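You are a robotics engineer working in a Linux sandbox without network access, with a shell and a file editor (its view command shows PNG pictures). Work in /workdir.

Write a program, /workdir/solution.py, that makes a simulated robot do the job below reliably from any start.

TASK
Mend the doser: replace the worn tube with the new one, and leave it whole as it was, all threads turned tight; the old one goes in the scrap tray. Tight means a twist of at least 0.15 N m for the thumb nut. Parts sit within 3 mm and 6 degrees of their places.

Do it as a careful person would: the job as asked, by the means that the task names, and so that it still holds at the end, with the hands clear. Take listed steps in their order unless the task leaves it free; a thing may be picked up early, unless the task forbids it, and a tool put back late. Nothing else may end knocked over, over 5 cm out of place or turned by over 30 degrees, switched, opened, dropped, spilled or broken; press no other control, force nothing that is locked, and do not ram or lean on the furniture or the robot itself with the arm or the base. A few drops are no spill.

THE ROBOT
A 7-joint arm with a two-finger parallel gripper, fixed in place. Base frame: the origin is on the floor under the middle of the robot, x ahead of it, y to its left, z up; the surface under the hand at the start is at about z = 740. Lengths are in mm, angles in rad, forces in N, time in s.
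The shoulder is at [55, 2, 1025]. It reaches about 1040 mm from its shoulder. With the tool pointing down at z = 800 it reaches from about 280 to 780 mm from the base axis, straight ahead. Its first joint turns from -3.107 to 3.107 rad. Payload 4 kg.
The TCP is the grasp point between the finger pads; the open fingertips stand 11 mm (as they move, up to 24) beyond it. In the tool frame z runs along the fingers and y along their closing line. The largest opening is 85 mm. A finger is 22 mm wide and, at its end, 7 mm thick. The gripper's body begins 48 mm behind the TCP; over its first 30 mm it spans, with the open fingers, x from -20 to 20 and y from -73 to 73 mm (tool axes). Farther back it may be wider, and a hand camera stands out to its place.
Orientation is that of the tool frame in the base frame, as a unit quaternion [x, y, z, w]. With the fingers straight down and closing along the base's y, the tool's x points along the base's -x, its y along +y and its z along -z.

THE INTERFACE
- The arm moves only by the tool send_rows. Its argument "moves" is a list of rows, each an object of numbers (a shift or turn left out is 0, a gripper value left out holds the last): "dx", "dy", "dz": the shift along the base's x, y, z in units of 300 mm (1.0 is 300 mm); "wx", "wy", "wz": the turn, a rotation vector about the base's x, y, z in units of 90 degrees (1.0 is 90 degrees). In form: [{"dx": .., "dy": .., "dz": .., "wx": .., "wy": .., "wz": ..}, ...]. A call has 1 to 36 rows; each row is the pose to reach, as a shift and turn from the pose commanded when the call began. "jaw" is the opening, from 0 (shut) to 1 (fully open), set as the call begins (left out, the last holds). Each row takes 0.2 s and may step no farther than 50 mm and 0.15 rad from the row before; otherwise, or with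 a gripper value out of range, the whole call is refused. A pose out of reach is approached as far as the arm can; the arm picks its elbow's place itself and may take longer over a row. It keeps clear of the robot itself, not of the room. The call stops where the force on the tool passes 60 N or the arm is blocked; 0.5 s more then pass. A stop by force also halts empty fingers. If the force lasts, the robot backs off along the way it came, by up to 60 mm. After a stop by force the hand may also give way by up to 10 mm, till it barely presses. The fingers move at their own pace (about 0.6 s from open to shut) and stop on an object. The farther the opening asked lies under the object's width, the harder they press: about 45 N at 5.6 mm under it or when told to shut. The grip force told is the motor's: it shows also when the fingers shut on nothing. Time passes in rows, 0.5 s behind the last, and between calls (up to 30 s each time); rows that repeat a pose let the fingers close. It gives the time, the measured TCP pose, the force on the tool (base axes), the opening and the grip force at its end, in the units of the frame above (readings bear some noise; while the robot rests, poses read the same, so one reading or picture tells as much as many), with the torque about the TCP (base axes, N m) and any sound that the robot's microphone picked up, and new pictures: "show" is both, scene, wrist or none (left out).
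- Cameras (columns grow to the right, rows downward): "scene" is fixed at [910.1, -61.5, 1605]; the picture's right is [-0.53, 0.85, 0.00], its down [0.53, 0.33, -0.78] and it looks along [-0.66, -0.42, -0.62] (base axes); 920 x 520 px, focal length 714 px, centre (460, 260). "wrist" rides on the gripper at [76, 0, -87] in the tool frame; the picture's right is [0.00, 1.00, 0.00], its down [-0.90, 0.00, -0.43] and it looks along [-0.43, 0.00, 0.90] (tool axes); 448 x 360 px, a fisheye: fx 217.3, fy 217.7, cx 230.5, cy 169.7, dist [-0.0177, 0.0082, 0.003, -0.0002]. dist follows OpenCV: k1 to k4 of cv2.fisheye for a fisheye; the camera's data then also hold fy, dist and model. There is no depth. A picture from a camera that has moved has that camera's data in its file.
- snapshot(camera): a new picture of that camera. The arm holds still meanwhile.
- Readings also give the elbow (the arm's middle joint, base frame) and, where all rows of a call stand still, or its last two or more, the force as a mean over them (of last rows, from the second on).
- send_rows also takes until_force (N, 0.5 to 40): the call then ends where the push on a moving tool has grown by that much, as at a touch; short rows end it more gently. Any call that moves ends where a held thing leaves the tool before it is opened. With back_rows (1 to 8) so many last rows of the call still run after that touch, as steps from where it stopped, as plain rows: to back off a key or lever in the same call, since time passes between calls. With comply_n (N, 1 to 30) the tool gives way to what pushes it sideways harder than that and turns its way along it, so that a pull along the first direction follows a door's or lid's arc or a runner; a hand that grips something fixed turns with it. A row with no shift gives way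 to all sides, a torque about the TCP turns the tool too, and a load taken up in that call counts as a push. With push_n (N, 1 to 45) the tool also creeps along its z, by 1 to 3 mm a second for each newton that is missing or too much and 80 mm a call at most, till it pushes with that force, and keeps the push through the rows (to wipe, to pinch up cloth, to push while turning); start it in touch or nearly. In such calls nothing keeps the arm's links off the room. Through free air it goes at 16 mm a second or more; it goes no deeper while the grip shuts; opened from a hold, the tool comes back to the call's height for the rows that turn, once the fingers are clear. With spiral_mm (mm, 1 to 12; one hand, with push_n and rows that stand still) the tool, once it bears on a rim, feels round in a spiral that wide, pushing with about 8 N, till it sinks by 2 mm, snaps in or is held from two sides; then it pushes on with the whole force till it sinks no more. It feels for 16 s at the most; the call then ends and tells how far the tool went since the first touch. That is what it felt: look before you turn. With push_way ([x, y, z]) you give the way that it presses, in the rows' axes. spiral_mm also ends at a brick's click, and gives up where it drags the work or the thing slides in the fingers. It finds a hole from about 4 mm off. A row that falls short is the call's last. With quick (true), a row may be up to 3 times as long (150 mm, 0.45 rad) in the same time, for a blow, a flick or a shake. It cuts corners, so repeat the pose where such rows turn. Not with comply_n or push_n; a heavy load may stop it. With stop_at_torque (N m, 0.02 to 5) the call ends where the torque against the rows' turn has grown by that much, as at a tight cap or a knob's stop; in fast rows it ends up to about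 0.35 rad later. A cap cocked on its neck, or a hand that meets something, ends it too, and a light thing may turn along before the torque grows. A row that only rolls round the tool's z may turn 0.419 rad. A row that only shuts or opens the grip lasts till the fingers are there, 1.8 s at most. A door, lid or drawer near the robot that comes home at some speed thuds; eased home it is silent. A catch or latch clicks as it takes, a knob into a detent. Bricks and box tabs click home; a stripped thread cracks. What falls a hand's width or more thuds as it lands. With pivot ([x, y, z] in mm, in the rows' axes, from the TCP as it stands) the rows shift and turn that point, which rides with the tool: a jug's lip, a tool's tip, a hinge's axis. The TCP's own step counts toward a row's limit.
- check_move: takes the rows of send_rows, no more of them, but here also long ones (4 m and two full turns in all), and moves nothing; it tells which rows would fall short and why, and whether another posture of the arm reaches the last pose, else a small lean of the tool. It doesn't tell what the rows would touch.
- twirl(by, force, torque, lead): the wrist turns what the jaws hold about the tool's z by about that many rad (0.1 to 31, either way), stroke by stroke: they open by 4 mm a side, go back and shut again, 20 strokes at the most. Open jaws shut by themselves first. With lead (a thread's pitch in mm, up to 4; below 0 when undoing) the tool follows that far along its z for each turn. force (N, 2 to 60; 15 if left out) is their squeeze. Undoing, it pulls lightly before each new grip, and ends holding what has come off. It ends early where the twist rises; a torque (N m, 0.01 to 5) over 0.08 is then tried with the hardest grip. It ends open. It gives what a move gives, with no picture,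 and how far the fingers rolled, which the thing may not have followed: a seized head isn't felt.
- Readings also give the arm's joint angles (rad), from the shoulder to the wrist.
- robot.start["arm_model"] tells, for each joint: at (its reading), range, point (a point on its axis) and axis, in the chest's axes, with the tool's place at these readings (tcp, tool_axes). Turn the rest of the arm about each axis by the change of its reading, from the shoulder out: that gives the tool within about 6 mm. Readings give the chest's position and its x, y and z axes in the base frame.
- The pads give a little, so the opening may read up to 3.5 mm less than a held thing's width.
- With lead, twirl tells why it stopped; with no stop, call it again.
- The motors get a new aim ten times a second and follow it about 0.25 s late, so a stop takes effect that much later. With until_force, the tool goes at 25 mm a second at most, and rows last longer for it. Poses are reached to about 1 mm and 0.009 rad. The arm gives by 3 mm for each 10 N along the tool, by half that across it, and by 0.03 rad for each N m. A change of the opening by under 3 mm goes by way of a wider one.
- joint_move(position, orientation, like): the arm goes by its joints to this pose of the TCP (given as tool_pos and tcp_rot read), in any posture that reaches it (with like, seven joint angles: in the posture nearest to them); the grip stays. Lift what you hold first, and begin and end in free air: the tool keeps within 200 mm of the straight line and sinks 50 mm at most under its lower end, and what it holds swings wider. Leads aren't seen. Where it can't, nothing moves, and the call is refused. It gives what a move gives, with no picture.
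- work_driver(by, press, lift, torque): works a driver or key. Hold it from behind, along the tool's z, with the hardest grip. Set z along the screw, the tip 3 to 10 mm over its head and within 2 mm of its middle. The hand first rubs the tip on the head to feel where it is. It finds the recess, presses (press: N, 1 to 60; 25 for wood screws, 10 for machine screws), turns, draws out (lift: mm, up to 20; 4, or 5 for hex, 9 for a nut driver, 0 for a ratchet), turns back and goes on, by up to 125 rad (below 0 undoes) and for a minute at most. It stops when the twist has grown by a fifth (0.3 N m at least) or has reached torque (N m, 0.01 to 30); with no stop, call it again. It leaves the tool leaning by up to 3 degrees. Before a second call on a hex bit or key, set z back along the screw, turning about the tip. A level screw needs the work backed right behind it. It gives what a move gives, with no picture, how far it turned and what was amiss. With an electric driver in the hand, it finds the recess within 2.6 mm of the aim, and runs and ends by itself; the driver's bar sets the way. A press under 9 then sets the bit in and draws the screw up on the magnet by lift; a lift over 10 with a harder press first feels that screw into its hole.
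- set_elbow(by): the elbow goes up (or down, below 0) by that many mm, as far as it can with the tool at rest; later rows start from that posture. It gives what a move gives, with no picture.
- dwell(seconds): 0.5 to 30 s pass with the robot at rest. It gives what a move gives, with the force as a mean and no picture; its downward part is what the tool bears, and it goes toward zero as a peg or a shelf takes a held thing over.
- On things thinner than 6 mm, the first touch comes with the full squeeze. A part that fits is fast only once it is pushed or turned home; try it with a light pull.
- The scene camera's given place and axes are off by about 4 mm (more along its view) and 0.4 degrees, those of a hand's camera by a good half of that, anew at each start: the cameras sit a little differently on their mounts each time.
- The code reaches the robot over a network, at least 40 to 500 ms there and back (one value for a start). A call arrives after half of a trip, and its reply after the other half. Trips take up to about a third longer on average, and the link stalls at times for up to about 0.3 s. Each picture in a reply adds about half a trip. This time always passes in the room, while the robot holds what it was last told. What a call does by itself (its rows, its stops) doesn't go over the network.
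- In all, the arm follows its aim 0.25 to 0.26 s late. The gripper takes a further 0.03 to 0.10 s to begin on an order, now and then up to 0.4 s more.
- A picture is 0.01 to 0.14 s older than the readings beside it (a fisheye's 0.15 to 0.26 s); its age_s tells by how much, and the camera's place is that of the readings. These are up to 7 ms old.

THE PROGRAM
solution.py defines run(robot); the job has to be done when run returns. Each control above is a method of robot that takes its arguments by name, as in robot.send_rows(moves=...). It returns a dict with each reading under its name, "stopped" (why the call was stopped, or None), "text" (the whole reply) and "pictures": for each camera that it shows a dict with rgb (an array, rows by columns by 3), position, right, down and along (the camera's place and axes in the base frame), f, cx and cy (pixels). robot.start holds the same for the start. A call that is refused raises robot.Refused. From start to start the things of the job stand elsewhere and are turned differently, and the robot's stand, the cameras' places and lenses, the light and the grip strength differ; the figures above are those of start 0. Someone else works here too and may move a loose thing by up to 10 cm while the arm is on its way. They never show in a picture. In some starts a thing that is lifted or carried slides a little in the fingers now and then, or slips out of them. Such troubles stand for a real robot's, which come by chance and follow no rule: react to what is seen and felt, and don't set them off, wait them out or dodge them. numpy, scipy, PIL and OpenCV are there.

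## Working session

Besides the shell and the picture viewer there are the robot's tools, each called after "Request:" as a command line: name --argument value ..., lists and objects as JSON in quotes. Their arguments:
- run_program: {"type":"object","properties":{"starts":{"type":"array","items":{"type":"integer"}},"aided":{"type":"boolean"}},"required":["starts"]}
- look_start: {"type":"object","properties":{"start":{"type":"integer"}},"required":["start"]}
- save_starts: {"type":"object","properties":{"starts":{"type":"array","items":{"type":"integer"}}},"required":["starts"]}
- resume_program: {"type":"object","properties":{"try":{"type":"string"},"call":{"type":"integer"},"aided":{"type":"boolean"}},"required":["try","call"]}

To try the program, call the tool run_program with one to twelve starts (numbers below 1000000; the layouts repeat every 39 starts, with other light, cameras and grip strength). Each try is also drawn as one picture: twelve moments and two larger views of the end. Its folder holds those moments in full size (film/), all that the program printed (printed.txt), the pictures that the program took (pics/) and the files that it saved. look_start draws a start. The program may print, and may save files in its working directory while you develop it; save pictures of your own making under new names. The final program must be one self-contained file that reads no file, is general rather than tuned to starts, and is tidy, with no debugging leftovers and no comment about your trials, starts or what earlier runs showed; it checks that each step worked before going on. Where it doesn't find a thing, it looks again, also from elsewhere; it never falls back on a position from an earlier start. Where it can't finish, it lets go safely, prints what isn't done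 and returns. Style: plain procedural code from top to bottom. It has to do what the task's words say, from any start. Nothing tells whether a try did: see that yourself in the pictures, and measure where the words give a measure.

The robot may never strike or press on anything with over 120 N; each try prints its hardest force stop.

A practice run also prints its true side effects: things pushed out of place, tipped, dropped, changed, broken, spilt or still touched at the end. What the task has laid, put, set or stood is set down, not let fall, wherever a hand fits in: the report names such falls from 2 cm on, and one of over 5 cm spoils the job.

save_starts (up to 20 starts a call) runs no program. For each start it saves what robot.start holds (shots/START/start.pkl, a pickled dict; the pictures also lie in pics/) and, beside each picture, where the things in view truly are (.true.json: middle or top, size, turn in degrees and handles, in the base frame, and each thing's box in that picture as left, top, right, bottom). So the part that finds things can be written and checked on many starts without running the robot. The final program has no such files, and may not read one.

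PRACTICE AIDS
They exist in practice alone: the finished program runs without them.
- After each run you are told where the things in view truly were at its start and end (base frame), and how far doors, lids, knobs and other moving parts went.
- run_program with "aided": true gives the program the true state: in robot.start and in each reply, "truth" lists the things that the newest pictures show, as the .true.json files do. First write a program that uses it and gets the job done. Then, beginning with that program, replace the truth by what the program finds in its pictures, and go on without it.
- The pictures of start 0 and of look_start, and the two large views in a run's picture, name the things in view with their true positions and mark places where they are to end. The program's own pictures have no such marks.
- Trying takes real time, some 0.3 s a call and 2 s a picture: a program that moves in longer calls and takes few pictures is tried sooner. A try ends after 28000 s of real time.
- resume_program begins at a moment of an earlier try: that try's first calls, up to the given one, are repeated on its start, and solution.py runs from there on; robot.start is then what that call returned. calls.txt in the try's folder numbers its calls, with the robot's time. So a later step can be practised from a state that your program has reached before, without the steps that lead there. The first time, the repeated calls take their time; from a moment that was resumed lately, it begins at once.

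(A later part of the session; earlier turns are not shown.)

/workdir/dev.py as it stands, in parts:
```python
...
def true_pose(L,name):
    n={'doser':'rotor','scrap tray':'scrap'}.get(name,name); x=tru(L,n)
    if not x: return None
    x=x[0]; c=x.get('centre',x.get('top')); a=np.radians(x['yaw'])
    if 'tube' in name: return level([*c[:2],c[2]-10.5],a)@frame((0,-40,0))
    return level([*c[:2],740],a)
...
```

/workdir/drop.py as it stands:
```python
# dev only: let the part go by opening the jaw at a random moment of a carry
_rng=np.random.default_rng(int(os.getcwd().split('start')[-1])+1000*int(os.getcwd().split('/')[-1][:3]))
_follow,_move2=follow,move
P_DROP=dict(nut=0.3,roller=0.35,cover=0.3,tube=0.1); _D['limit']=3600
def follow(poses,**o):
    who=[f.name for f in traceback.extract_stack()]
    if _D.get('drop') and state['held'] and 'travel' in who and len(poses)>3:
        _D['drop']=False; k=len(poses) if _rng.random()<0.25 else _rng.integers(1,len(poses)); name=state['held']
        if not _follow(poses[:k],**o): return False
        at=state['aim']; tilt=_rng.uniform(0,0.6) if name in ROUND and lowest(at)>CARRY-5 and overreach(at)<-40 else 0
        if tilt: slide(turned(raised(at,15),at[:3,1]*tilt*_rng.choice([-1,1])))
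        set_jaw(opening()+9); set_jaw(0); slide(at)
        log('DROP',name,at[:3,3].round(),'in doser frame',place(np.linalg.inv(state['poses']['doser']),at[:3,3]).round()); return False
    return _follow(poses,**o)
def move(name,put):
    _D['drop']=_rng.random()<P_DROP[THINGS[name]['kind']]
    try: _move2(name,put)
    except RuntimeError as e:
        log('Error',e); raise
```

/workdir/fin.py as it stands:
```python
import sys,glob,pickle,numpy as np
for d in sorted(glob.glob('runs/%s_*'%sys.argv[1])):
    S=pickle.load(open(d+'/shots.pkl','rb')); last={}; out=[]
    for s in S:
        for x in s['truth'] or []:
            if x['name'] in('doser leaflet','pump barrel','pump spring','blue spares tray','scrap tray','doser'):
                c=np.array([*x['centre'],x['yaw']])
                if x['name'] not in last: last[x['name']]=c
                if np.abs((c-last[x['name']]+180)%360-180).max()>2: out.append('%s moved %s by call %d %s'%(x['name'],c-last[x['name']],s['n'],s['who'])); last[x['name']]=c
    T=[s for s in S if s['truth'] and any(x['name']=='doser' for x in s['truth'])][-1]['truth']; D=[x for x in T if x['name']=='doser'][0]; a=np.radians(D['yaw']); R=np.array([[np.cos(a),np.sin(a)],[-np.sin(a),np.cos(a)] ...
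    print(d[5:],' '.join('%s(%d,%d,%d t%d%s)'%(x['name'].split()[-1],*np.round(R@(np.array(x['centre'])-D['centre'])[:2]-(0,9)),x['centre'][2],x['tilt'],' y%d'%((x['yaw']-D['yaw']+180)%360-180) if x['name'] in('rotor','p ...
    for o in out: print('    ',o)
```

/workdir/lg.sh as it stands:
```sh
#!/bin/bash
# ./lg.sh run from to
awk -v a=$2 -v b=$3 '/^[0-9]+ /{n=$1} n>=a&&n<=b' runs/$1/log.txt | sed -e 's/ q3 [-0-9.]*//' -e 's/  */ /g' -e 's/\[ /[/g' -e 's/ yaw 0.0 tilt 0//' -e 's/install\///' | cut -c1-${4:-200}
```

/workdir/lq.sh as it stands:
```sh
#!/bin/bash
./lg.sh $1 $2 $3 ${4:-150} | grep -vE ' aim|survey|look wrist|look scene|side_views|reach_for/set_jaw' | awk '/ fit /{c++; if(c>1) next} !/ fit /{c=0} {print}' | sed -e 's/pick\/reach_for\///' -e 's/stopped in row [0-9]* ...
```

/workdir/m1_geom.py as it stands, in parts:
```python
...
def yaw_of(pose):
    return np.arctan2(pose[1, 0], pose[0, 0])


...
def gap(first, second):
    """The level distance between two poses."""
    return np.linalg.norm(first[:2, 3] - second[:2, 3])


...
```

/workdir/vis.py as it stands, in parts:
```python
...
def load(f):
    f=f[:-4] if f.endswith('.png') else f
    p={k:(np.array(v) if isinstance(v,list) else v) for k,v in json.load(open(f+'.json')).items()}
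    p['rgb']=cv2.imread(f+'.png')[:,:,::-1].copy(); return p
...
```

Request:
run_program --starts '[303,311,314,315,318,319,320,321]' --aided true

```text
start 303: the program ran to its end; ended at 3203 s after 1001 calls; force stops 0; side effects: dp nut0 on the floor; picture: runs/021_start303/film.png
truly, at the start (base frame, mm): doser middle [100.0, -547.0, 784.0], turned 178.0 degrees; new tube middle [87.0, -761.0, 750.0], turned 108.0 degrees; rotor middle [100.0, -556.0, 800.0], turned 178.0 degrees; pump cover middle [100.0, -556.0, 826.0], turned 178.0 degrees; roller middle [121.0, -557.0, 802.0], turned 178.0 degrees; roller middle [79.0, -556.0, 802.0], turned 178.0 degrees; thumb nut middle [160.0, -558.0, 827.0], turned 178.0 degrees; thumb nut middle [40.0, -554.0, 827.0], turned 178.0 degrees; worn tube middle [100.0, -539.0, 800.0], turned 178.0 degrees; scrap top [290.0, -704.0, 744.0], turned 171.0 degrees; pump barrel middle [-50.0, -410.0, 791.0], turned -173.0 degrees; pump spring middle [-250.0, -450.0, 758.0], turned -168.0 degrees
truly, at the end (base frame, mm): doser middle [100.0, -548.0, 784.0], turned 178.0 degrees; new tube middle [99.0, -539.0, 800.0], turned 178.0 degrees; rotor middle [99.0, -557.0, 800.0], turned 178.0 degrees; pump cover middle [100.0, -557.0, 826.0], turned 178.0 degrees; roller middle [120.0, -557.0, 802.0], turned -169.0 degrees; roller middle [78.0, -556.0, 802.0], turned -163.0 degrees; thumb nut middle [39.0, -555.0, 827.0], turned 176.0 degrees; worn tube middle [287.0, -706.0, 754.0], turned 172.0 degrees; scrap top [290.0, -704.0, 744.0], turned 171.0 degrees; pump barrel middle [-50.0, -410.0, 791.0], turned -173.0 degrees; scrap tray middle [290.0, -704.0, 752.0], turned 171.0 degrees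; pump spring middle [-250.0, -450.0, 758.0], turned -168.0 degrees
Stopped: the second nut can't be made out from near by.
Not done: install the second nut.

start 311: the program ran to its end; ended at 1348 s after 316 calls; force stops 0; side effects: none; picture: runs/021_start311/film.png
truly, at the start (base frame, mm): doser middle [105.0, -454.0, 784.0], turned 173.0 degrees; new tube middle [-203.0, -736.0, 754.0], turned -178.0 degrees; rotor middle [104.0, -463.0, 800.0], turned 173.0 degrees; pump cover middle [104.0, -463.0, 826.0], turned 173.0 degrees; roller middle [124.0, -465.0, 802.0], turned 173.0 degrees; roller middle [83.0, -460.0, 802.0], turned 173.0 degrees; thumb nut middle [163.0, -470.0, 827.0], turned 173.0 degrees; thumb nut middle [44.0, -456.0, 827.0], turned 173.0 degrees; worn tube middle [106.0, -446.0, 800.0], turned 173.0 degrees; scrap top [282.0, -694.0, 744.0], turned 175.0 degrees
truly, at the end (base frame, mm): doser middle [104.0, -455.0, 784.0], turned 173.0 degrees; new tube middle [105.0, -447.0, 800.0], turned 173.0 degrees; rotor middle [103.0, -464.0, 800.0], turned 173.0 degrees; pump cover middle [103.0, -464.0, 826.0], turned 173.0 degrees; roller middle [123.0, -467.0, 802.0], turned 174.0 degrees; roller middle [82.0, -461.0, 802.0], turned 178.0 degrees; thumb nut middle [163.0, -471.0, 827.0], turned 162.0 degrees; thumb nut middle [44.0, -456.0, 827.0], turned -133.0 degrees; worn tube middle [282.0, -697.0, 754.0], turned 175.0 degrees; scrap top [282.0, -694.0, 744.0], turned 175.0 degrees; pump barrel middle [-50.0, -360.0, 791.0], turned -173.0 degrees; scrap tray middle [282.0, -694.0, 752.0], turned 175.0 degrees

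start 314: the program ran to its end; ended at 1453 s after 327 calls; force stops 0; side effects: none; picture: runs/021_start314/film.png
truly, at the start (base frame, mm): doser middle [165.0, -569.0, 784.0], turned -139.0 degrees; new tube middle [-121.0, -590.0, 754.0], turned 36.0 degrees; rotor middle [171.0, -575.0, 800.0], turned -139.0 degrees; pump cover middle [171.0, -575.0, 826.0], turned -139.0 degrees; roller middle [187.0, -562.0, 802.0], turned -139.0 degrees; roller middle [156.0, -589.0, 802.0], turned -139.0 degrees; thumb nut middle [217.0, -536.0, 827.0], turned -139.0 degrees; thumb nut middle [126.0, -615.0, 827.0], turned -139.0 degrees; worn tube middle [160.0, -562.0, 800.0], turned -139.0 degrees; scrap top [395.0, -612.0, 744.0], turned 179.0 degrees
truly, at the end (base frame, mm): doser middle [166.0, -569.0, 784.0], turned -139.0 degrees; new tube middle [161.0, -563.0, 800.0], turned -139.0 degrees; rotor middle [171.0, -576.0, 800.0], turned -138.0 degrees; pump cover middle [171.0, -576.0, 826.0], turned -139.0 degrees; roller middle [187.0, -563.0, 802.0], turned -138.0 degrees; roller middle [155.0, -590.0, 802.0], turned -162.0 degrees; thumb nut middle [217.0, -537.0, 827.0], turned -133.0 degrees; thumb nut middle [126.0, -615.0, 827.0], turned -94.0 degrees; worn tube middle [395.0, -602.0, 754.0], turned -2.0 degrees; scrap top [395.0, -612.0, 744.0], turned 179.0 degrees; scrap tray middle [395.0, -612.0, 752.0], turned 179.0 degrees; pump barrel middle [50.0, -310.0, 791.0], turned -173.0 degrees; doser leaflet middle [166.0, -904.0, 873.0], turned 179.0 degrees; blue spares tray middle [-112.0, -583.0, 744.0], turned -153.0 degrees

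start 315: the program ran to its end; ended at 1727 s after 513 calls; force stops 0; side effects: none; picture: runs/021_start315/film.png
truly, at the start (base frame, mm): doser middle [119.0, -517.0, 784.0], turned -133.0 degrees; new tube middle [-97.0, -619.0, 754.0], turned -167.0 degrees; rotor middle [126.0, -523.0, 800.0], turned -133.0 degrees; pump cover middle [126.0, -523.0, 826.0], turned -133.0 degrees; roller middle [140.0, -508.0, 802.0], turned -133.0 degrees; roller middle [111.0, -539.0, 802.0], turned -133.0 degrees; thumb nut middle [167.0, -480.0, 827.0], turned -133.0 degrees; thumb nut middle [85.0, -567.0, 827.0], turned -133.0 degrees; worn tube middle [113.0, -512.0, 800.0], turned -133.0 degrees; scrap top [391.0, -660.0, 744.0], turned 177.0 degrees; pump barrel middle [50.0, -310.0, 791.0], turned -173.0 degrees
truly, at the end (base frame, mm): doser middle [118.0, -517.0, 784.0], turned -133.0 degrees; new tube middle [112.0, -511.0, 800.0], turned -133.0 degrees; rotor middle [125.0, -523.0, 800.0], turned -133.0 degrees; pump cover middle [126.0, -523.0, 826.0], turned -133.0 degrees; roller middle [139.0, -508.0, 802.0], turned 92.0 degrees; roller middle [111.0, -539.0, 802.0], turned 159.0 degrees; thumb nut middle [166.0, -479.0, 827.0], turned 124.0 degrees; thumb nut middle [84.0, -567.0, 827.0], turned -144.0 degrees; worn tube middle [396.0, -662.0, 754.0], turned 177.0 degrees; scrap top [391.0, -660.0, 744.0], turned 177.0 degrees; pump barrel middle [49.0, -312.0, 791.0], turned -173.0 degrees; scrap tray middle [391.0, -660.0, 752.0], turned 177.0 degrees; blue spares tray middle [-97.0, -618.0, 744.0], turned -167.0 degrees; pump spring middle [-150.0, -350.0, 758.0], turned -168.0 degrees

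start 318: the program ran to its end; ended at 1983 s after 589 calls; force stops 0; side effects: none; picture: runs/021_start318/film.png
truly, at the start (base frame, mm): doser middle [59.0, -515.0, 784.0], turned 144.0 degrees; new tube middle [-185.0, -586.0, 754.0], turned -174.0 degrees; rotor middle [54.0, -522.0, 800.0], turned 144.0 degrees; pump cover middle [54.0, -522.0, 826.0], turned 144.0 degrees; roller middle [71.0, -534.0, 802.0], turned 144.0 degrees; roller middle [37.0, -510.0, 802.0], turned 144.0 degrees; thumb nut middle [102.0, -557.0, 827.0], turned 144.0 degrees; thumb nut middle [5.0, -487.0, 827.0], turned 144.0 degrees; worn tube middle [64.0, -508.0, 800.0], turned 144.0 degrees; scrap top [279.0, -608.0, 744.0], turned -165.0 degrees; scrap tray middle [279.0, -608.0, 752.0], turned -165.0 degrees; pump barrel middle [-50.0, -310.0, 791.0], turned -173.0 degrees
truly, at the end (base frame, mm): doser middle [59.0, -515.0, 784.0], turned 144.0 degrees; new tube middle [63.0, -509.0, 800.0], turned 144.0 degrees; rotor middle [53.0, -522.0, 800.0], turned 144.0 degrees; pump cover middle [52.0, -522.0, 826.0], turned 144.0 degrees; roller middle [70.0, -534.0, 802.0], turned 128.0 degrees; roller middle [36.0, -510.0, 802.0], turned 2.0 degrees; thumb nut middle [102.0, -558.0, 827.0], turned -170.0 degrees; thumb nut middle [5.0, -487.0, 827.0], turned -92.0 degrees; worn tube middle [279.0, -610.0, 754.0], turned -164.0 degrees; scrap top [279.0, -608.0, 744.0], turned -165.0 degrees; scrap tray middle [279.0, -608.0, 752.0], turned -165.0 degrees; pump barrel middle [-51.0, -315.0, 791.0], turned -173.0 degrees; doser leaflet middle [58.0, -901.0, 873.0], turned 179.0 degrees; blue spares tray middle [-180.0, -596.0, 744.0], turned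 -152.0 degrees

start 319: the program ran to its end; ended at 2444 s after 805 calls; force stops 0; side effects: none; picture: runs/021_start319/film.png
truly, at the start (base frame, mm): doser middle [52.0, -614.0, 784.0], turned 170.0 degrees; new tube middle [-186.0, -642.0, 754.0], turned 145.0 degrees; rotor middle [51.0, -623.0, 800.0], turned 170.0 degrees; pump cover middle [51.0, -623.0, 826.0], turned 170.0 degrees; roller middle [71.0, -626.0, 802.0], turned 170.0 degrees; roller middle [30.0, -619.0, 802.0], turned 170.0 degrees; thumb nut middle [110.0, -633.0, 827.0], turned 170.0 degrees; thumb nut middle [-8.0, -612.0, 827.0], turned 170.0 degrees; worn tube middle [54.0, -606.0, 800.0], turned 170.0 degrees; scrap top [292.0, -646.0, 744.0], turned 177.0 degrees; pump barrel middle [-50.0, -360.0, 791.0], turned -173.0 degrees
truly, at the end (base frame, mm): doser middle [53.0, -611.0, 784.0], turned 170.0 degrees; new tube middle [55.0, -603.0, 800.0], turned 170.0 degrees; rotor middle [52.0, -619.0, 800.0], turned 169.0 degrees; pump cover middle [53.0, -619.0, 826.0], turned 170.0 degrees; roller middle [72.0, -624.0, 802.0], turned -62.0 degrees; roller middle [31.0, -615.0, 802.0], turned -164.0 degrees; thumb nut middle [111.0, -630.0, 827.0], turned 45.0 degrees; thumb nut middle [-7.0, -608.0, 827.0], turned -96.0 degrees; worn tube middle [289.0, -656.0, 754.0], turned 178.0 degrees; scrap top [292.0, -646.0, 744.0], turned 177.0 degrees; scrap tray middle [292.0, -646.0, 752.0], turned 177.0 degrees; doser leaflet middle [50.0, -950.0, 873.0], turned 180.0 degrees; pump barrel middle [-50.0, -360.0, 791.0], turned -173.0 degrees; blue spares tray middle [-185.0, -641.0, 744.0], turned 145.0 degrees

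start 320: the program ran to its end; ended at 1358 s after 313 calls; force stops 0; side effects: none; picture: runs/021_start320/film.png
truly, at the start (base frame, mm): doser middle [317.0, -448.0, 784.0], turned -146.0 degrees; new tube middle [489.0, -591.0, 750.0], turned -51.0 degrees; rotor middle [322.0, -456.0, 800.0], turned -146.0 degrees; pump cover middle [322.0, -456.0, 826.0], turned -146.0 degrees; roller middle [339.0, -444.0, 802.0], turned -146.0 degrees; roller middle [304.0, -468.0, 802.0], turned -146.0 degrees; thumb nut middle [372.0, -423.0, 827.0], turned -146.0 degrees; thumb nut middle [272.0, -489.0, 827.0], turned -146.0 degrees; worn tube middle [312.0, -442.0, 800.0], turned -146.0 degrees; scrap top [542.0, -342.0, 744.0], turned -108.0 degrees; pump barrel middle [148.0, -361.0, 791.0], turned -128.0 degrees; scrap tray middle [542.0, -342.0, 752.0], turned -108.0 degrees
truly, at the end (base frame, mm): doser middle [318.0, -449.0, 784.0], turned -146.0 degrees; new tube middle [313.0, -442.0, 800.0], turned -146.0 degrees; rotor middle [323.0, -457.0, 800.0], turned -147.0 degrees; pump cover middle [322.0, -457.0, 826.0], turned -146.0 degrees; roller middle [340.0, -445.0, 802.0], turned -146.0 degrees; roller middle [305.0, -468.0, 802.0], turned -101.0 degrees; thumb nut middle [372.0, -423.0, 827.0], turned -143.0 degrees; thumb nut middle [273.0, -490.0, 827.0], turned 103.0 degrees; worn tube middle [543.0, -341.0, 750.0], turned 73.0 degrees; scrap top [542.0, -342.0, 744.0], turned -108.0 degrees; pump barrel middle [148.0, -361.0, 791.0], turned -128.0 degrees; scrap tray middle [542.0, -342.0, 752.0], turned -108.0 degrees; blue spares tray middle [245.0, -677.0, 744.0], turned -138.0 degrees; doser leaflet middle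 [636.0, -707.0, 873.0], turned -135.0 degrees

start 321: the program ran to its end; ended at 817 s after 214 calls; force stops 0; side effects: none; picture: runs/021_start321/film.png
truly, at the start (base frame, mm): doser middle [447.0, -514.0, 784.0], turned -103.0 degrees; new tube middle [269.0, -673.0, 756.0], turned -179.0 degrees; rotor middle [456.0, -516.0, 800.0], turned -103.0 degrees; pump cover middle [456.0, -516.0, 826.0], turned -103.0 degrees; roller middle [461.0, -495.0, 802.0], turned -103.0 degrees; roller middle [451.0, -536.0, 802.0], turned -103.0 degrees; thumb nut middle [469.0, -457.0, 827.0], turned -103.0 degrees; thumb nut middle [442.0, -574.0, 827.0], turned -103.0 degrees; worn tube middle [439.0, -512.0, 800.0], turned -103.0 degrees; scrap top [631.0, -380.0, 744.0], turned -121.0 degrees
truly, at the end (base frame, mm): doser middle [447.0, -513.0, 784.0], turned -103.0 degrees; new tube middle [269.0, -673.0, 756.0], turned -179.0 degrees; rotor middle [456.0, -516.0, 800.0], turned -99.0 degrees; pump cover middle [299.0, -337.0, 752.0], turned -144.0 degrees; roller middle [487.0, -228.0, 749.0], turned -27.0 degrees; roller middle [221.0, -456.0, 749.0], turned -83.0 degrees; thumb nut middle [430.0, -274.0, 749.0], turned -172.0 degrees; thumb nut middle [283.0, -487.0, 749.0], turned 162.0 degrees; worn tube middle [379.0, -141.0, 750.0], turned 60.0 degrees; scrap top [631.0, -380.0, 744.0], turned -121.0 degrees; pump barrel middle [148.0, -361.0, 791.0], turned -128.0 degrees; scrap tray middle [631.0, -380.0, 752.0], turned -121.0 degrees
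Stopped: the worn tube would not go where it belongs.
Not done: scrap the worn tube, install the new tube, install the first roller, install the second roller, install the cover, install the first nut, install the second nut.
```

```bash
cd /workdir; python3 dr.py 021; python3 fin.py 021 | grep moved; grep -E "left the tool" runs/021_*/log.txt | cut -c15-90
```

```text
## 303 real 3381
  1 nut @46+63 drop(139,125,138)->(141,122,9)t0 find 2 reach 2 shut 2 ins 0  ok
  2 cover @108+38 drop(-259,-100,141)->(-260,-100,12)t0 find 1 reach 2 shut 2 ins 0  ok
  4 roller @161+45 drop(194,-22,141)->(194,-29,9)t0 find 1 reach 2 shut 2 ins 0  ok
  5 tube @205+42 drop(-159,89,143)->(-162,148,25)t17 find 1 reach 2 shut 2 ins 0  ok
  7 roller @285+46 find 2 reach 2 shut 2 ins 2 ['-1.1'] ok
  11 nut @382+620 drop(-61,0,129)->(61,0,87)t0 find 7 reach 2 shut 1 ins 0  the second nut can't be made out from near by
## 311 real 1350
  0 nut @20+47 drop(23,128,138)->(21,127,8)t0 find 1 reach 2 shut 2 ins 0  ok
  7 roller @166+79 drop(-178,22,141)->(-180,-46,8)t0 find 1 reach 4 shut 4 ins 2 ['-1.2'] ok
## 314 real 1450
  0 nut @20+47 drop(-3,-174,138)->(102,-126,9)t0 find 1 reach 2 shut 2 ins 0  ok
  9 cover @198+37 drop(0,1,134)->(0,0,86)t0 find 1 reach 2 shut 2 ins 1 ['0.2'] ok
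  10 nut @234+73 drop(60,0,129)->(49,37,91)t90 find 1 reach 3 shut 3 ins 2 ['-0.7'] ok
## 315 real 1805
  1 nut @39+82 drop(-31,-94,138)->(117,-172,9)t180 find 1 reach 3 shut 3 ins 0  ok
  3 roller @136+65 drop(20,0,141)->(11,-1,74)t33 find 1 reach 3 shut 3 ins 0  ok
  4 roller @200+65 drop(45,-139,141)->(-77,-193,11)t74 find 1 reach 3 shut 3 ins 0  ok
  7 roller @297+43 drop(158,51,120)->(157,50,9)t0 find 1 reach 2 shut 2 ins 1 ['0.3'] ok
  8 roller @339+72 drop(33,-111,141)->(20,0,62)t0 find 1 reach 3 shut 3 ins 1 ['-0.2'] ok
  9 cover @410+37 drop(-1,0,134)->(-1,0,86)t0 find 1 reach 2 shut 2 ins 1 ['0.1'] ok
  11 nut @466+48 drop(-61,0,130)->(-60,0,93)t0 find 1 reach 2 shut 2 ins 1 ['-0.1'] ok
## 318 real 1991
  0 nut @27+207 drop(195,6,138)->(246,-130,9)t180 find 5 reach 7 shut 3 ins 0  ok
  1 nut @233+43 find 1 reach 2 shut 2 ins 0  ok
  2 cover @275+38 drop(-53,-236,141)->(-52,-236,12)t0 find 1 reach 2 shut 2 ins 0  ok
  6 tube @362+42 drop(185,160,101)->(155,195,14)t0 find 1 reach 2 shut 2 ins 1 ['1.3'] ok
  7 roller @403+115 drop(21,0,141)->(32,0,74)t148 find 2 reach 4 shut 4 ins 1 ['0.8'] ok
## 319 real 2462
  1 nut @38+47 drop(-1,-30,136)->(-8,-38,87)t0 find 1 reach 2 shut 2 ins 0  ok
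  3 roller @100+64 drop(53,-46,141)->(46,-46,79)t53 find 1 reach 3 shut 3 ins 0  ok
  7 roller @226+264 drop(108,-125,142)->(10,-161,11)t76 find 4 reach 5 shut 5 ins 1 ['-0.1'] ok
  8 roller @489+94 drop(-21,0,117)->(-20,1,62)t0 find 1 reach 6 shut 3 ins 3 ['-0.7'] ok
  10 nut @598+118 find 2 reach 7 shut 4 ins 1 ['-1.2'] ok
  11 nut @715+91 find 1 reach 5 shut 5 ins 1 ['-0.8'] ok
## 320 real 1320
  0 nut @19+84 drop(65,-2,137)->(-59,0,87)t0 find 1 reach 3 shut 3 ins 0  ok
  5 tube @169+42 drop(-96,-46,140)->(-139,-119,8)t173 find 1 reach 2 shut 2 ins 0  ok
## 321 real 848
  3 roller @74+44 drop(-5,-242,141)->(142,-217,13)t0 find 1 reach 2 shut 2 ins 0  ok
  5 tube @135+80 find 0 reach 1 shut 1 ins 0  the worn tube would not go where it belongs
     pump barrel moved [-1. -4.  0.  0.] by call 120 pick/reach_for/approach/look
     doser moved [2. 4. 0. 0.] by call 547 install/park/set_down/touch_down/look
318/log.txt:245 park/set_down/touch_down/travel t982 [-3.5, -664.2, 878.4] F
319/log.txt:262 stand_up/touch_down/feel t906 [373.0, -457.7, 878.1] F [0 0 
319/log.txt:607 install/insert/approach/travel t1701 [32.1, -458.1, 877.6] F
319/log.txt:653 install/park/set_down/touch_down/feel t1790 [28.1, -441.5, 8
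319/log.txt:746 pick/set_jaw t2148 [48.5, -317.9, 774.8] F [0 0 1] w 0.0 q3 
```

```bash
cd /workdir && ./lg.sh 021_start321 136 156 170 | grep -v ' aim'
```

```text
136 pick/reach_for/set_jaw t678 [483.9, -226.4, 801.9] F [0 0 1] w 27.5 q7 0.1 
137 pick/reach_for/approach/travel t682 [398.5, -501.5, 854.3] F [0 0 0] w 27.5 q7 -0.6 
138 pick/reach_for/approach/look wrist
 fit doser 0.76 [455.7 -514.8 740. ] d [0.4 -0.1 0. ] [0. 0. 0.1] err [-0.3 1.2 0. ] yaw -4.1 tilt 0
 fit worn tube 0.64 [399.4 -500.7 790. ] d [0.1 1.1 0. ] [0. 0. 0.] err [-0.7 1.3 0.5] yaw -0.1 tilt 0
139 pick/reach_for/feel t684 [399.8, -500.2, 841.2] F [0 -1 0] w 27.5 q7 -0.6 
140 pick/reach_for/feel t687 [400.9, -500.5, 819.6] F [1 0 0] w 27.5 q7 -0.6 
141 pick/set_jaw t688 [400.4, -500.6, 819.9] F [-3 1 1] w 12.0 q7 -0.6 
142 pick/look wrist
 fit worn tube 0.71 [399.6 -500.9 789.9] d [-0.5 -0.4 0. ] [-0.7 0.7 0.2] err [-1.2 2.1 -0.2] yaw 0.2 tilt 0
143 pick/lift t691 [399.2, -500.8, 848.1] F [0 0 1] w 12.0 q7 -0.6 
144 scrap/approach/travel t694 [538.2, -366.8, 884.2] F [0 1 1] w 12.0 q7 -1.2 
145 scrap/approach/look wrist
 fit scrap tray 0.13 [569.9 -389.4 740. ] d [-0.8 -1.8 0. ] [0. 0. 1.2] COLOUR [0.22 -0.04 -0.54] err [-61.1 -9.4 0. ] yaw -178.8 tilt None
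 fit scrap tray 0.14 [573.1 -390.7 740. ] d [-1.5 -3. 0. ] [0. 0. 2.] err [-57.9 -10.7 0. ] yaw -178.1 tilt None
 fit scrap tray 0.10 [572.4 -384.6 740. ] d [-0.4 -0.3 0. ] [0. 0. 0.2] err [-58.6 -4.6 0. ] yaw -179.9 tilt None
 fit scrap tray 0.13 [566.2 -386.7 740. ] d [-2.8 -2.7 0. ] [0. 0. 1.4] COLOUR [0.14 -0.04 -0.55] err [-64.8 -6.7 0. ] yaw -178.6 tilt None
 fit scrap tray 0.16 [565.4 -389. 740. ] d [-1.3 -1.9 0. ] [0. 0. -2.2] COLOUR [0.1 -0.04 -0.53] err [-65.6 -9. 0. ] yaw 177.8 tilt None
 fit scrap tray 0.15 [566.4 -392.5 740. ] d [-1.6 -1.8 0. ] [0. 0. -1.4] COLOUR [0.09 -0.03 -0.51] err [-64.6 -12.5 0. ] yaw 178.6 tilt None
 fit scrap tray 0.12 [572.5 -391.8 740. ] d [0.7 -0.3 0. ] [0. 0. 0.7] COLOUR [0.26 -0.04 -0.54] err [-58.5 -11.8 0. ] yaw -179.3 tilt None
 fit scrap tray 0.69 [628.3 -382.3 740. ] d [-0.2 0.4 0. ] [0. 0. -0.5] err [-2.7 -2.3 0. ] yaw -179.5 tilt None
 fit scrap tray 0.76 [642.5 -364.2 740. ] d [0.4 -0.2 0. ] [0. 0. -0.6] err [11.5 15.8 0. ] yaw -89.6 tilt None
 fit scrap tray 0.66 [655. -343.5 740. ] d [1.1 -0. 0. ] [0. 0. -0.6] err [24. 36.5 0. ] yaw -89.6 tilt None
 fit scrap tray 0.72 [662.9 -330.4 740. ] d [0.5 -0.5 0. ] [0. 0. -0.3] err [31.9 49.6 0. ] yaw -89.3 tilt None
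 fit scrap tray 0.61 [657.3 -372.9 740. ] d [-1.8 1.3 0. ] [0. 0. -0.6] err [26.3 7.1 0. ] yaw -89.6 tilt None
 fit scrap tray 0.63 [650.2 -392. 740. ] d [1.3 -0.8 0. ] [0. 0. -0.7] err [19.2 -12. 0. ] yaw -179.7 tilt None
 fit scrap tray 0.76 [642.5 -364.2 740. ] d [0. -0. 0.] [0. 0. -0.] err [11.5 15.8 0. ] yaw -89.6 tilt None
146 scrap/approach/travel t698 [621.8, -398.2, 883.8] F [0 1 0] w 12.0 q7 0.1 
147 scrap/approach/look wrist
 fit scrap tray 0.32 [643. -363.7 740. ] d [0.5 0.5 0. ] [0. 0. -1.4] err [12. 16.3 0. ] yaw -91.0 tilt None
 fit scrap tray 0.56 [649.5 -366.2 740. ] d [3. -2.1 0. ] [0. 0. 0.] err [18.5 13.8 0. ] yaw -89.6 tilt None
 fit scrap tray 0.39 [644.7 -363.4 740. ] d [0.1 -2.6 0. ] [0. 0. 0.] err [13.7 16.6 0. ] yaw -89.6 tilt None
 fit scrap tray 0.37 [642.3 -362. 740. ] d [1.5 -1.5 0. ] [0. 0. -0.] err [11.3 18. 0. ] yaw -89.7 tilt None
 fit scrap tray 0.34 [640.8 -364.1 740. ] d [2.3 -0.5 0. ] [0. 0. -0.1] err [9.8 15.9 0. ] yaw -89.8 tilt None
 fit scrap tray 0.36 [643. -365.4 740. ] d [3.1 1.8 0. ] [0. 0. -0.] err [12. 14.6 0. ] yaw -89.7 tilt None
 fit scrap tray 0.52 [648.1 -368.5 740. ] d [4.4 -0.5 0. ] [0. 0. 0.1] err [17.1 11.5 0. ] yaw -89.5 tilt None
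148 scrap/set_down/touch_down/travel t700 [628.4, -400.1, 879.5] F [0 0 -1] w 12.0 q7 0.1 
149 scrap/set_down/touch_down/look wrist
 fit worn tube 0.59 [629.8 -400.5 851.6] d [0.4 -0.2 2. ] [-0.8 -0.1 -0.6] err [-0.4 -0.2 1.6] yaw -0.3 tilt 1
150 scrap/set_down/touch_down/feel t705 [628.3, -400.7, 792.7] F [0 -1 0] w 12.0 q7 0.2 stopped in row 20: force 
151 scrap/set_down/touch_down/feel t706 [627.3, -401.1, 791.8] F [0 1 0] w 12.0 q7 0.2 stopped in row 2: force 
152 scrap/approach/travel t708 [628.5, -401.7, 882.7] F [-1 0 1] w 12.0 q7 0.2 
153 scrap/approach/look wrist
 fit scrap tray 0.57 [649.7 -366.2 740. ] d [0.1 0. 0. ] [0. 0. 0.1] err [18.7 13.8 0. ] yaw -89.5 tilt None
154 scrap/set_down/touch_down/travel t710 [627.2, -399.4, 877.3] F [0 0 -1] w 12.0 q7 0.2 
155 scrap/set_down/touch_down/look wrist
 fit worn tube 0.57 [628.8 -399.8 850.2] d [0.3 -0.1 0.7] [0.5 -0.8 0.2] err [-1.2 -0.2 1.9] yaw -0.2 tilt 2
156 scrap/set_down/touch_down/feel t715 [627.3, -399.9, 791.0] F [0 0 0] w 12.0 q7 0.2 stopped in row 19: force 
```

```bash
cd /workdir && for d in runs/01[569]_* runs/02*; do echo -n "${d: -3} "; grep -A2 -m1 "scrap/approach/look" $d/log.txt | grep "fit scrap" | head -1 | sed -E 's/.*tray ([0-9.]+) .*err \[ *([-0-9.]+) +([-0-9.]+).*yaw ([-0-9.]+).*/\1(\2,\3)/' | tr '\n' '|'; done; echo; cat > t.py <<'E'
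from dev import *
out=[]
for d in sorted(glob.glob('runs/01[5689]_*')+glob.glob('runs/02*')):
    s=pickle.load(open(d+'/shots.pkl','rb')); i=[i for i,x in enumerate(s) if 'scrap tray' in x['st']['poses']][0]
    o=d[-3:]
    for n in ('scrap tray','new tube'):
        T=[p for x in s[:i+1] if (p:=true_pose(x['truth'],n)) is not None][-1]; P=s[i]['st']['poses'][n]
        o+=' %.0f/%.0f'%(gap(T,P),(np.degrees(yaw_of(T)-yaw_of(P))+90)%180-90)
    out.append(o)
print(' | '.join(out))
E
python3 t.py
```

```text
199 0.75(-1.1,1.)|200 0.61(0.,-1.7)|206 212 0.69(-1.6,0.1)|215 0.52(17.4,-2.4)|217 0.17(-6.6,37.4)|218 0.74(-1.3,-0.5)|227 0.68(-1.1,1.8)|234 0.74(0.2,-0.9)|243 0.65(1.3,1.4)|245 0.61(-9.9,4.1)|246 0.79(0.6,-0.9)|259 0.26(-30.4,-15.5)|267 0.85(-1.6,-1.5)|270 0.77(1.,1.2)|271 0.64(-2.1,-1.5)|305 0.54(6.1,-10.3)|306 0.69(-0.6,0.3)|309 0.36(6.6,7.)|310 0.81(-1.1,-2.8)|316 0.60(9.2,-2.3)|317 0.73(-0.6,1.1)|334 0.72(-0.8,2.6)|335 0.70(0.6,0.4)|300 0.49(4.6,0.4)|301 302 304 0.58(-11.1,10.)|307 0.65(-0.6,-0.6)|308 0.39(-16.4,5.9)|312 0.76(2.,-1.4)|313 0.74(0.2,-0.7)|303 0.35(-44.2,13.6)|311 0.81(-0.8,-1.1)|314      fit scrap tray 0.57 [ 392.8 -601.5  740. ] d [-0.7  2.4  0. ] [0.  0.  0.2]  |315 0.59(5.5,-1.2)|318 0.63(-0.5,-0.8)|319 0.50(-2.4,-8.4)|320 0.23(12.4,36.7)|321 0.13(-61.1,-9.4)|
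199 6/0 10/-1 | 200 2/-0 6/1 | 206 9/0 3/-0 | 212 1/1 6/0 | 215 14/0 13/-0 | 217 40/0 4/0 | 218 1/-0 9/-0 | 227 1/0 2/-0 | 234 5/-1 10/-0 | 243 6/-0 8/-0 | 245 14/-0 11/-1 | 246 5/0 2/-0 | 259 37/-1 10/3 | 267 2/0 4/0 | 270 9/-0 5/-0 | 271 2/-0 8/-0 | 235 2/-0 1/0 | 236 1/-1 2/0 | 237 48/-0 14/-0 | 240 1/-1 11/-0 | 241 13/1 3/0 | 242 25/-0 10/-0 | 244 14/-0 11/0 | 247 43/0 7/-0 | 305 10/-1 7/-0 | 306 8/0 12/1 | 309 11/0 8/-0 | 310 0/-0 3/0 | 316 9/-0 48/41 | 317 1/0 6/1 | 334 6/-1 6/0 | 335 6/-0 16/-0 | 300 10/1 8/0 | 301 2/0 2/-0 | 302 25/1 1/0 | 304 11/-0 3/-1 | 307 4/-0 5/-0 | 308 18/0 2/1 | 312 4/-0 5/1 | 313 3/-1 7/-1 | 303 42/1 2/1 | 311 5/-0 1/-0 | 314 8/-0 3/-0 | 315 7/-0 6/0 | 318 4/-0 3/-0 | 319 9/-0 16/1 | 320 41/0 14/-1 | 321 61/0 7/-1
```

```bash
cd /workdir && F='TRUTH|STANCE|pick/set_jaw|!|approach/travel'; ./lq.sh 021_start318 40 200 130 | grep -E "$F| fit " | uniq | cut -c1-120 | awk '!/TRUTH/||!(t++%2)' | head -52
```

```text
 TRUTH [('thumb nut', [102.0, -557.0, 827.0], 144.0, 0), ('thumb nut', [-70.0, -272.0, 749.0], -91.0, 180)]
 STANCE 0.45 [31. -490. 826.] tilt 79 err [-78.1 72.3 0.5]
 STANCE 0.44 [16. -477. 836.] tilt 120 err [-86. 72.2 4.8]
 STANCE 0.42 [89. -509. 818.] tilt 39 err [-16.6 52.2 -2.4]
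 STANCE 0.49 [87. -500. 840.] tilt 129 err [-18.8 51.3 7.4]
 STANCE 0.46 [37. -542. 829.] tilt 85 err [-70.4 8. 3.3]
 STANCE 0.57 [30. -538. 826.] tilt 67 err [-72.4 11. 2.3]
 STANCE 0.85 [-69. -272. 758.] tilt 178 err [0.8 0.2 0.4] yaw 0.0 tilt 180
93 approach/travel t473 [-68.3, -283.3, 876.9] F [0 0 0] w 39.7 q7 -0.1 
 fit first nut 0.24 [-70. -273.3 758.4] d [-0.7 -1.8 0. ] [0. 0. 0.2] err [0.1 -1.6 0.4] yaw 0.0 tilt 180
 STANCE 0.85 [-69. -272. 758.] tilt 179 err [0.6 0.3 -0.2] yaw 0.0 tilt 180
111 approach/travel t512 [-68.5, -282.4, 877.6] F [0 0 0] w 39.4 q7 -0.3 
 fit first nut 0.40 [-72.8 -273.9 757.8] d [-3.3 -2.3 0. ] [0. 0. 0.6] COLOUR [-0.13 -0.21 -0.26] err [-2.7 -2. -0.2] ya
113 feel t516 [-68.2, -282.1, 826.7] F [0 0 0] w 39.4 q7 -0.4 !force 
114 feel t518 [-68.0, -282.2, 823.1] F [0 -1 -1] w 39.4 q7 -0.4 !force 
115 feel t519 [-68.3, -281.9, 820.6] F [1 0 0] w 39.4 q7 -0.4 !force 
116 feel t520 [-67.5, -281.5, 809.3] F [0 0 1] w 39.4 q7 -0.4 !force 
119 approach/travel t525 [-68.1, -282.4, 877.3] F [0 0 0] w 39.4 q7 -0.3 
 fit first nut 0.27 [-69.3 -269.7 757.8] d [0.1 1.9 0. ] [0. 0. 0.1] err [0.7 2.2 -0.2] yaw 0.0 tilt 180
 TRUTH [('thumb nut', [102.0, -557.0, 827.0], 144.0, 0), ('thumb nut', [-70.0, -272.0, 749.0], -91.0, 180)]
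 STANCE 0.86 [-69. -272. 758.] tilt 180 err [1.2 -0.1 -0. ] yaw 0.0 tilt 180
137 approach/travel t564 [-67.9, -282.8, 876.8] F [0 0 0] w 39.0 q7 -0.3 
 fit first nut 0.24 [-65.7 -272.6 758. ] d [3.1 -0.5 0. ] [-0. 0. -0.1] err [4.3 -0.6 -0. ] yaw 0.0 tilt 180
139 feel t569 [-67.8, -282.2, 809.6] F [-1 0 0] w 39.0 q7 -0.4 !force 
140 feel t570 [-67.7, -282.1, 809.6] F [0 0 1] w 39.0 q7 -0.4 !force 
143 approach/travel t575 [-67.4, -282.7, 877.0] F [1 0 0] w 39.0 q7 -0.3 
 fit first nut 0.33 [-67. -272.6 758. ] d [1.8 -0.6 0. ] [-0. 0. -0.1] err [3. -0.6 -0. ] yaw 0.0 tilt 180
 STANCE 0.88 [-69. -272. 758.] tilt 180 err [0.7 0.2 0.1] yaw 0.0 tilt 180
161 approach/travel t613 [-68.0, -282.5, 877.0] F [0 0 0] w 39.5 q7 -0.3 
 fit first nut 0.30 [-67.2 -272.1 758.1] d [2.1 -0.3 0. ] [-0. -0. -0.3] err [2.9 -0.1 0.1] yaw 0.0 tilt 180
163 feel t618 [-68.2, -280.8, 809.3] F [-1 0 0] w 39.5 q7 -0.4 !force 
164 feel t619 [-68.0, -281.0, 809.3] F [0 0 1] w 39.5 q7 -0.4 !force 
167 approach/travel t624 [-68.0, -282.8, 877.1] F [0 1 0] w 39.5 q7 -0.3 
 fit first nut 0.30 [-67.2 -271.4 758.1] d [2.1 0.4 0. ] [-0. -0. -0.2] err [2.8 0.5 0.1] yaw 0.0 tilt 180
 TRUTH [('thumb nut', [102.0, -557.0, 827.0], 144.0, 0), ('thumb nut', [-70.0, -272.0, 749.0], -91.0, 180)]
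 STANCE 0.85 [-69. -272. 759.] tilt 179 err [0.6 0.3 0.5] yaw 0.0 tilt 180
185 approach/travel t663 [-68.7, -282.6, 877.2] F [0 1 0] w 39.5 q7 -0.3 
 fit first nut 0.21 [-66.9 -272.1 758.5] d [2.5 -0.6 0. ] [-0. -0. -0.4] err [3.2 -0.2 0.5] yaw 0.0 tilt 180
187 feel t668 [-67.8, -282.4, 814.5] F [0 0 1] w 39.5 q7 -0.4 !force 
188 feel t670 [-67.3, -283.0, 809.7] F [0 0 0] w 39.5 q7 -0.4 !force 
189 feel t670 [-67.5, -282.9, 809.7] F [0 0 1] w 39.5 q7 -0.4 !force 
192 approach/travel t676 [-69.4, -271.2, 877.7] F [0 0 0] w 39.5 q7 0.4 
 fit first nut 0.82 [-69.4 -272. 758.5] d [-0. -0.4 0. ] [0. 0. 0.6] err [0.6 -0.1 0.5] yaw 0.0 tilt 180
196 pick/set_jaw t686 [-70.5, -271.6, 770.3] F [0 0 -1] w 24.3 q7 0.2 
200 stand_up/touch_down/feel t700 [-174.1, -395.9, 770.4] F [0 1 1] w 24.3 q7 0.4 !force 
```

```bash
cd /workdir && F='TRUTH|STANCE 0.[5-9]|STANCE 1|pick/set_jaw|!|let_go/set'; ./lq.sh 021_start319 227 489 130 | grep -E "$F| fit " | uniq | cut -c1-120 | head -50; echo; ./lq.sh 021_start303 286 325 130 | grep -E "$F| fit " | uniq | cut -c1-120 | head -20
```

```text
 fit first roller 0.85 [-44.1 -453.8 740. ] d [0. -0.2 0. ] [0. 0. 0.2] err [0.9 0.2 0.5]
232 pick/set_jaw t852 [-44.9, -455.3, 771.7] F [-1 0 0] w 24.1 q7 -0.0 
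 fit first roller 0.73 [-44.5 -453.9 740.1] d [0.1 -0.6 -0. ] [0. 0. -0.] err [0.5 0.1 -0.4]
 TRUTH [('roller', [58.0, -377.0, 749.0], 89.0, 0), ('roller', [70.0, -461.0, 751.0], -148.0, 76)]
 STANCE 0.81 [80. -463. 748.] tilt 77 err [1.5 0.3 -1.2] yaw 0.0 tilt 76
 fit first roller 0.76 [79.4 -463.2 747.6] d [-0.9 0. 0. ] [1.3 -0. -0.3] err [0.6 0.6 -1.2] yaw 0.0 tilt 76
259 pick/set_jaw t900 [66.6, -461.1, 768.0] F [0 -1 0] w 24.0 q7 0.8 
262 stand_up/touch_down/feel t906 [373.0, -457.7, 878.1] F [0 0 0] w 0.1 q7 0.8 !the held thing left the tool; th
 TRUTH [('roller', [58.0, -377.0, 749.0], 89.0, 0), ('roller', [232.0, -467.0, 752.0], 7.0, 167)]
 STANCE 0.57 [225. -475. 748.] tilt 78 err [-1.4 -0.7 -1.7] yaw 0.0 tilt 167
 fit first roller 0.37 [224.7 -474.2 748.3] d [0. 0.6 0. ] [-0.6 0. 0.1] err [-1.5 -0. -1.7] yaw 0.0 tilt 167
 TRUTH [('roller', [58.0, -377.0, 749.0], 89.0, 0), ('roller', [232.0, -467.0, 752.0], 7.0, 167)]
 STANCE 0.55 [222. -459. 748.] tilt 77 err [-3.1 2.3 -1.9] yaw 0.0 tilt 167
 fit first roller 0.53 [222.9 -457.6 748. ] d [1.2 1.4 0. ] [0.3 0. -0.1] err [-1.9 3.6 -1.9] yaw 0.0 tilt 167
422 pick/set_jaw t1345 [231.6, -465.7, 768.9] F [0 -1 1] w 24.6 q7 0.0 
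426 stand_up/touch_down/feel t1359 [376.4, -451.8, 768.9] F [-1 1 0] w 23.9 q7 0.5 !force 
427 stand_up/touch_down/feel t1360 [376.8, -451.5, 769.0] F [0 0 1] w 23.9 q7 0.5 !force 
433 stand_up/touch_down/feel t1372 [357.2, -458.8, 767.3] F [1 0 0] w 17.8 q7 1.2 !force 
434 stand_up/touch_down/feel t1374 [357.0, -458.9, 767.3] F [-1 0 1] w 17.8 q7 1.2 !force 
435 stand_up/let_go/set_jaw t1375 [358.0, -458.1, 767.1] F [0 1 0] w 32.0 q7 1.2 
 fit first roller 0.33 [376.8 -455.1 740. ] d [1.7 -1.2 0. ] [0. 0. -0.2] err [11.8 1.9 -1.5] yaw 0.0 tilt 78
 TRUTH [('roller', [58.0, -377.0, 749.0], 89.0, 0), ('roller', [365.0, -457.0, 751.0], 115.0, 78)]
 STANCE 0.82 [356. -458. 749.] tilt 77 err [-0. 0.7 -0.1] yaw 0.0 tilt 78
 fit first roller 0.88 [356. -458.2 748.7] d [0. 0. 0.] [-1.5 0. 0.4] err [-0.1 1. -0.1] yaw 0.0 tilt 78
460 pick/set_jaw t1430 [369.1, -456.0, 768.1] F [0 0 0] w 23.9 q7 0.6 
464 stand_up/touch_down/feel t1443 [378.9, -452.5, 767.9] F [0 0 0] w 23.9 q7 0.5 !force 
465 stand_up/touch_down/feel t1444 [378.8, -452.4, 767.9] F [-1 1 0] w 23.9 q7 0.5 !force 
471 stand_up/touch_down/feel t1456 [357.8, -457.4, 769.4] F [0 0 0] w 24.3 q7 1.2 !force 
472 stand_up/touch_down/feel t1458 [358.1, -458.4, 769.4] F [0 0 1] w 24.3 q7 1.2 !force 
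473 stand_up/let_go/set_jaw t1458 [359.3, -457.7, 769.4] F [1 0 0] w 31.1 q7 1.2 
 fit first roller 0.78 [374.5 -454. 740. ] d [-0.5 -0.1 0. ] [0. 0. 0.5] err [0.5 1. 0.5]
480 pick/set_jaw t1472 [374.3, -453.3, 769.6] F [0 0 0] w 24.8 q7 -0.4 
 fit first roller 0.63 [375.3 -453.5 740. ] d [0.3 -0.3 0. ] [-0. -0. 0.] err [0.3 0.5 -0.5]
 fit doser 0.75 [51.1 -622.2 740. ] d [0. -0.4 0. ] [0. 0. 0.3] err [0.1 0.8 0. ] yaw 1.9 tilt 0
486 insert/ease_home/lower t1486 [28.1, -620.0, 822.6] F [0 0 1] w 24.8 q7 1.1 !force 
487 let_go/set_jaw t1487 [29.5, -619.1, 821.8] F [2 1 0] w 30.9 q7 1.1 
 fit doser 0.80 [51. -622.4 740. ] d [-0.1 -0.3 0. ] [0. 0. 0.] err [1. 0.6 0. ] yaw -1.0 tilt 0

 fit first roller 0.77 [-72.6 -623.1 740. ] d [0. -0. 0.] [0. 0. 0.1] err [1.4 -0.1 0.5]
291 pick/set_jaw t970 [-72.8, -622.2, 771.4] F [0 0 1] w 24.7 q7 0.3 
 fit first roller 0.61 [-72. -623.2 740.2] d [0.3 -0.1 0. ] [-0. -0. -0.] err [0.9 -0.2 -0.3]
 fit doser 0.76 [101. -557.1 740. ] d [0.9 -0.4 0. ] [0. 0. -0.] err [1. -1.1 0. ] yaw 2.0 tilt 0
297 insert/ease_home/lower t984 [78.2, -556.2, 822.9] F [-1 1 1] w 24.4 q7 1.7 !force 
298 let_go/set_jaw t985 [78.7, -555.9, 822.6] F [2 0 1] w 31.0 q7 1.7 
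 fit doser 0.79 [100.5 -557. 740. ] d [-0.5 0.1 0. ] [0. 0. -0.] COLOUR [-0.09 -0.23 0.07] err [0.5 -0. 0. ] yaw -0.0 ti
 fit doser 0.76 [100.4 -556.9 740. ] d [-0.6 0.2 0. ] [0. 0. -0.1] COLOUR [-0.07 -0.23 0.07] err [0.4 0.1 0. ] yaw -0.1 
 TRUTH [('doser', [100.0, -547.0, 784.0], 179.0, 0), ('doser leaflet', [87.0, -1001.0, 873.0], 179.0, 0)]
 fit doser 0.59 [90.7 -552.6 740. ] d [-0.6 0. 0. ] [0. 0. -1.6] err [-9.3 4.4 0. ] yaw 0.4 tilt 0
 fit doser 0.29 [92.1 -552.8 740. ] d [1.4 -0.2 0. ] [0. 0. -0.2] err [-7.9 4.2 0. ] yaw 0.2 tilt 0
 TRUTH [('doser', [100.0, -547.0, 784.0], 179.0, 0), ('doser leaflet', [87.0, -1001.0, 873.0], 179.0, 0)]
 fit doser 0.55 [91.1 -552.7 740. ] d [-0.3 -0.1 0. ] [0. 0. -1.6] err [-8.9 4.3 0. ] yaw 0.4 tilt 0
 fit doser 0.30 [91.9 -553.4 740. ] d [0.9 -0.7 0. ] [0. 0. -0.4] err [-8.1 3.6 0. ]
 fit doser 0.76 [100.4 -557.3 740. ] d [-0.1 -0.1 0. ] [0. 0. -0.1] err [0.4 -0.3 0. ] yaw -0.0 tilt 0
319 feel t1051 [79.3, -556.6, 827.3] F [0 0 0] w 31.3 q7 1.7 !force 
320 feel t1052 [79.2, -556.4, 827.0] F [0 1 0] w 31.3 q7 1.7 !force 
321 pick/set_jaw t1053 [79.2, -556.5, 827.1] F [1 0 1] w 24.3 q7 1.7 
 fit first roller 0.57 [78.9 -557.1 792.8] d [-0.4 -0.1 -0.1] [-0. 0. -0.] err [-0.1 -1.1 0.3]
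 fit doser 0.78 [100.6 -556.9 740. ] d [0.2 0.3 0. ] [0. 0. -0.] err [0.6 0.1 0. ] yaw -1.1 tilt 0
```

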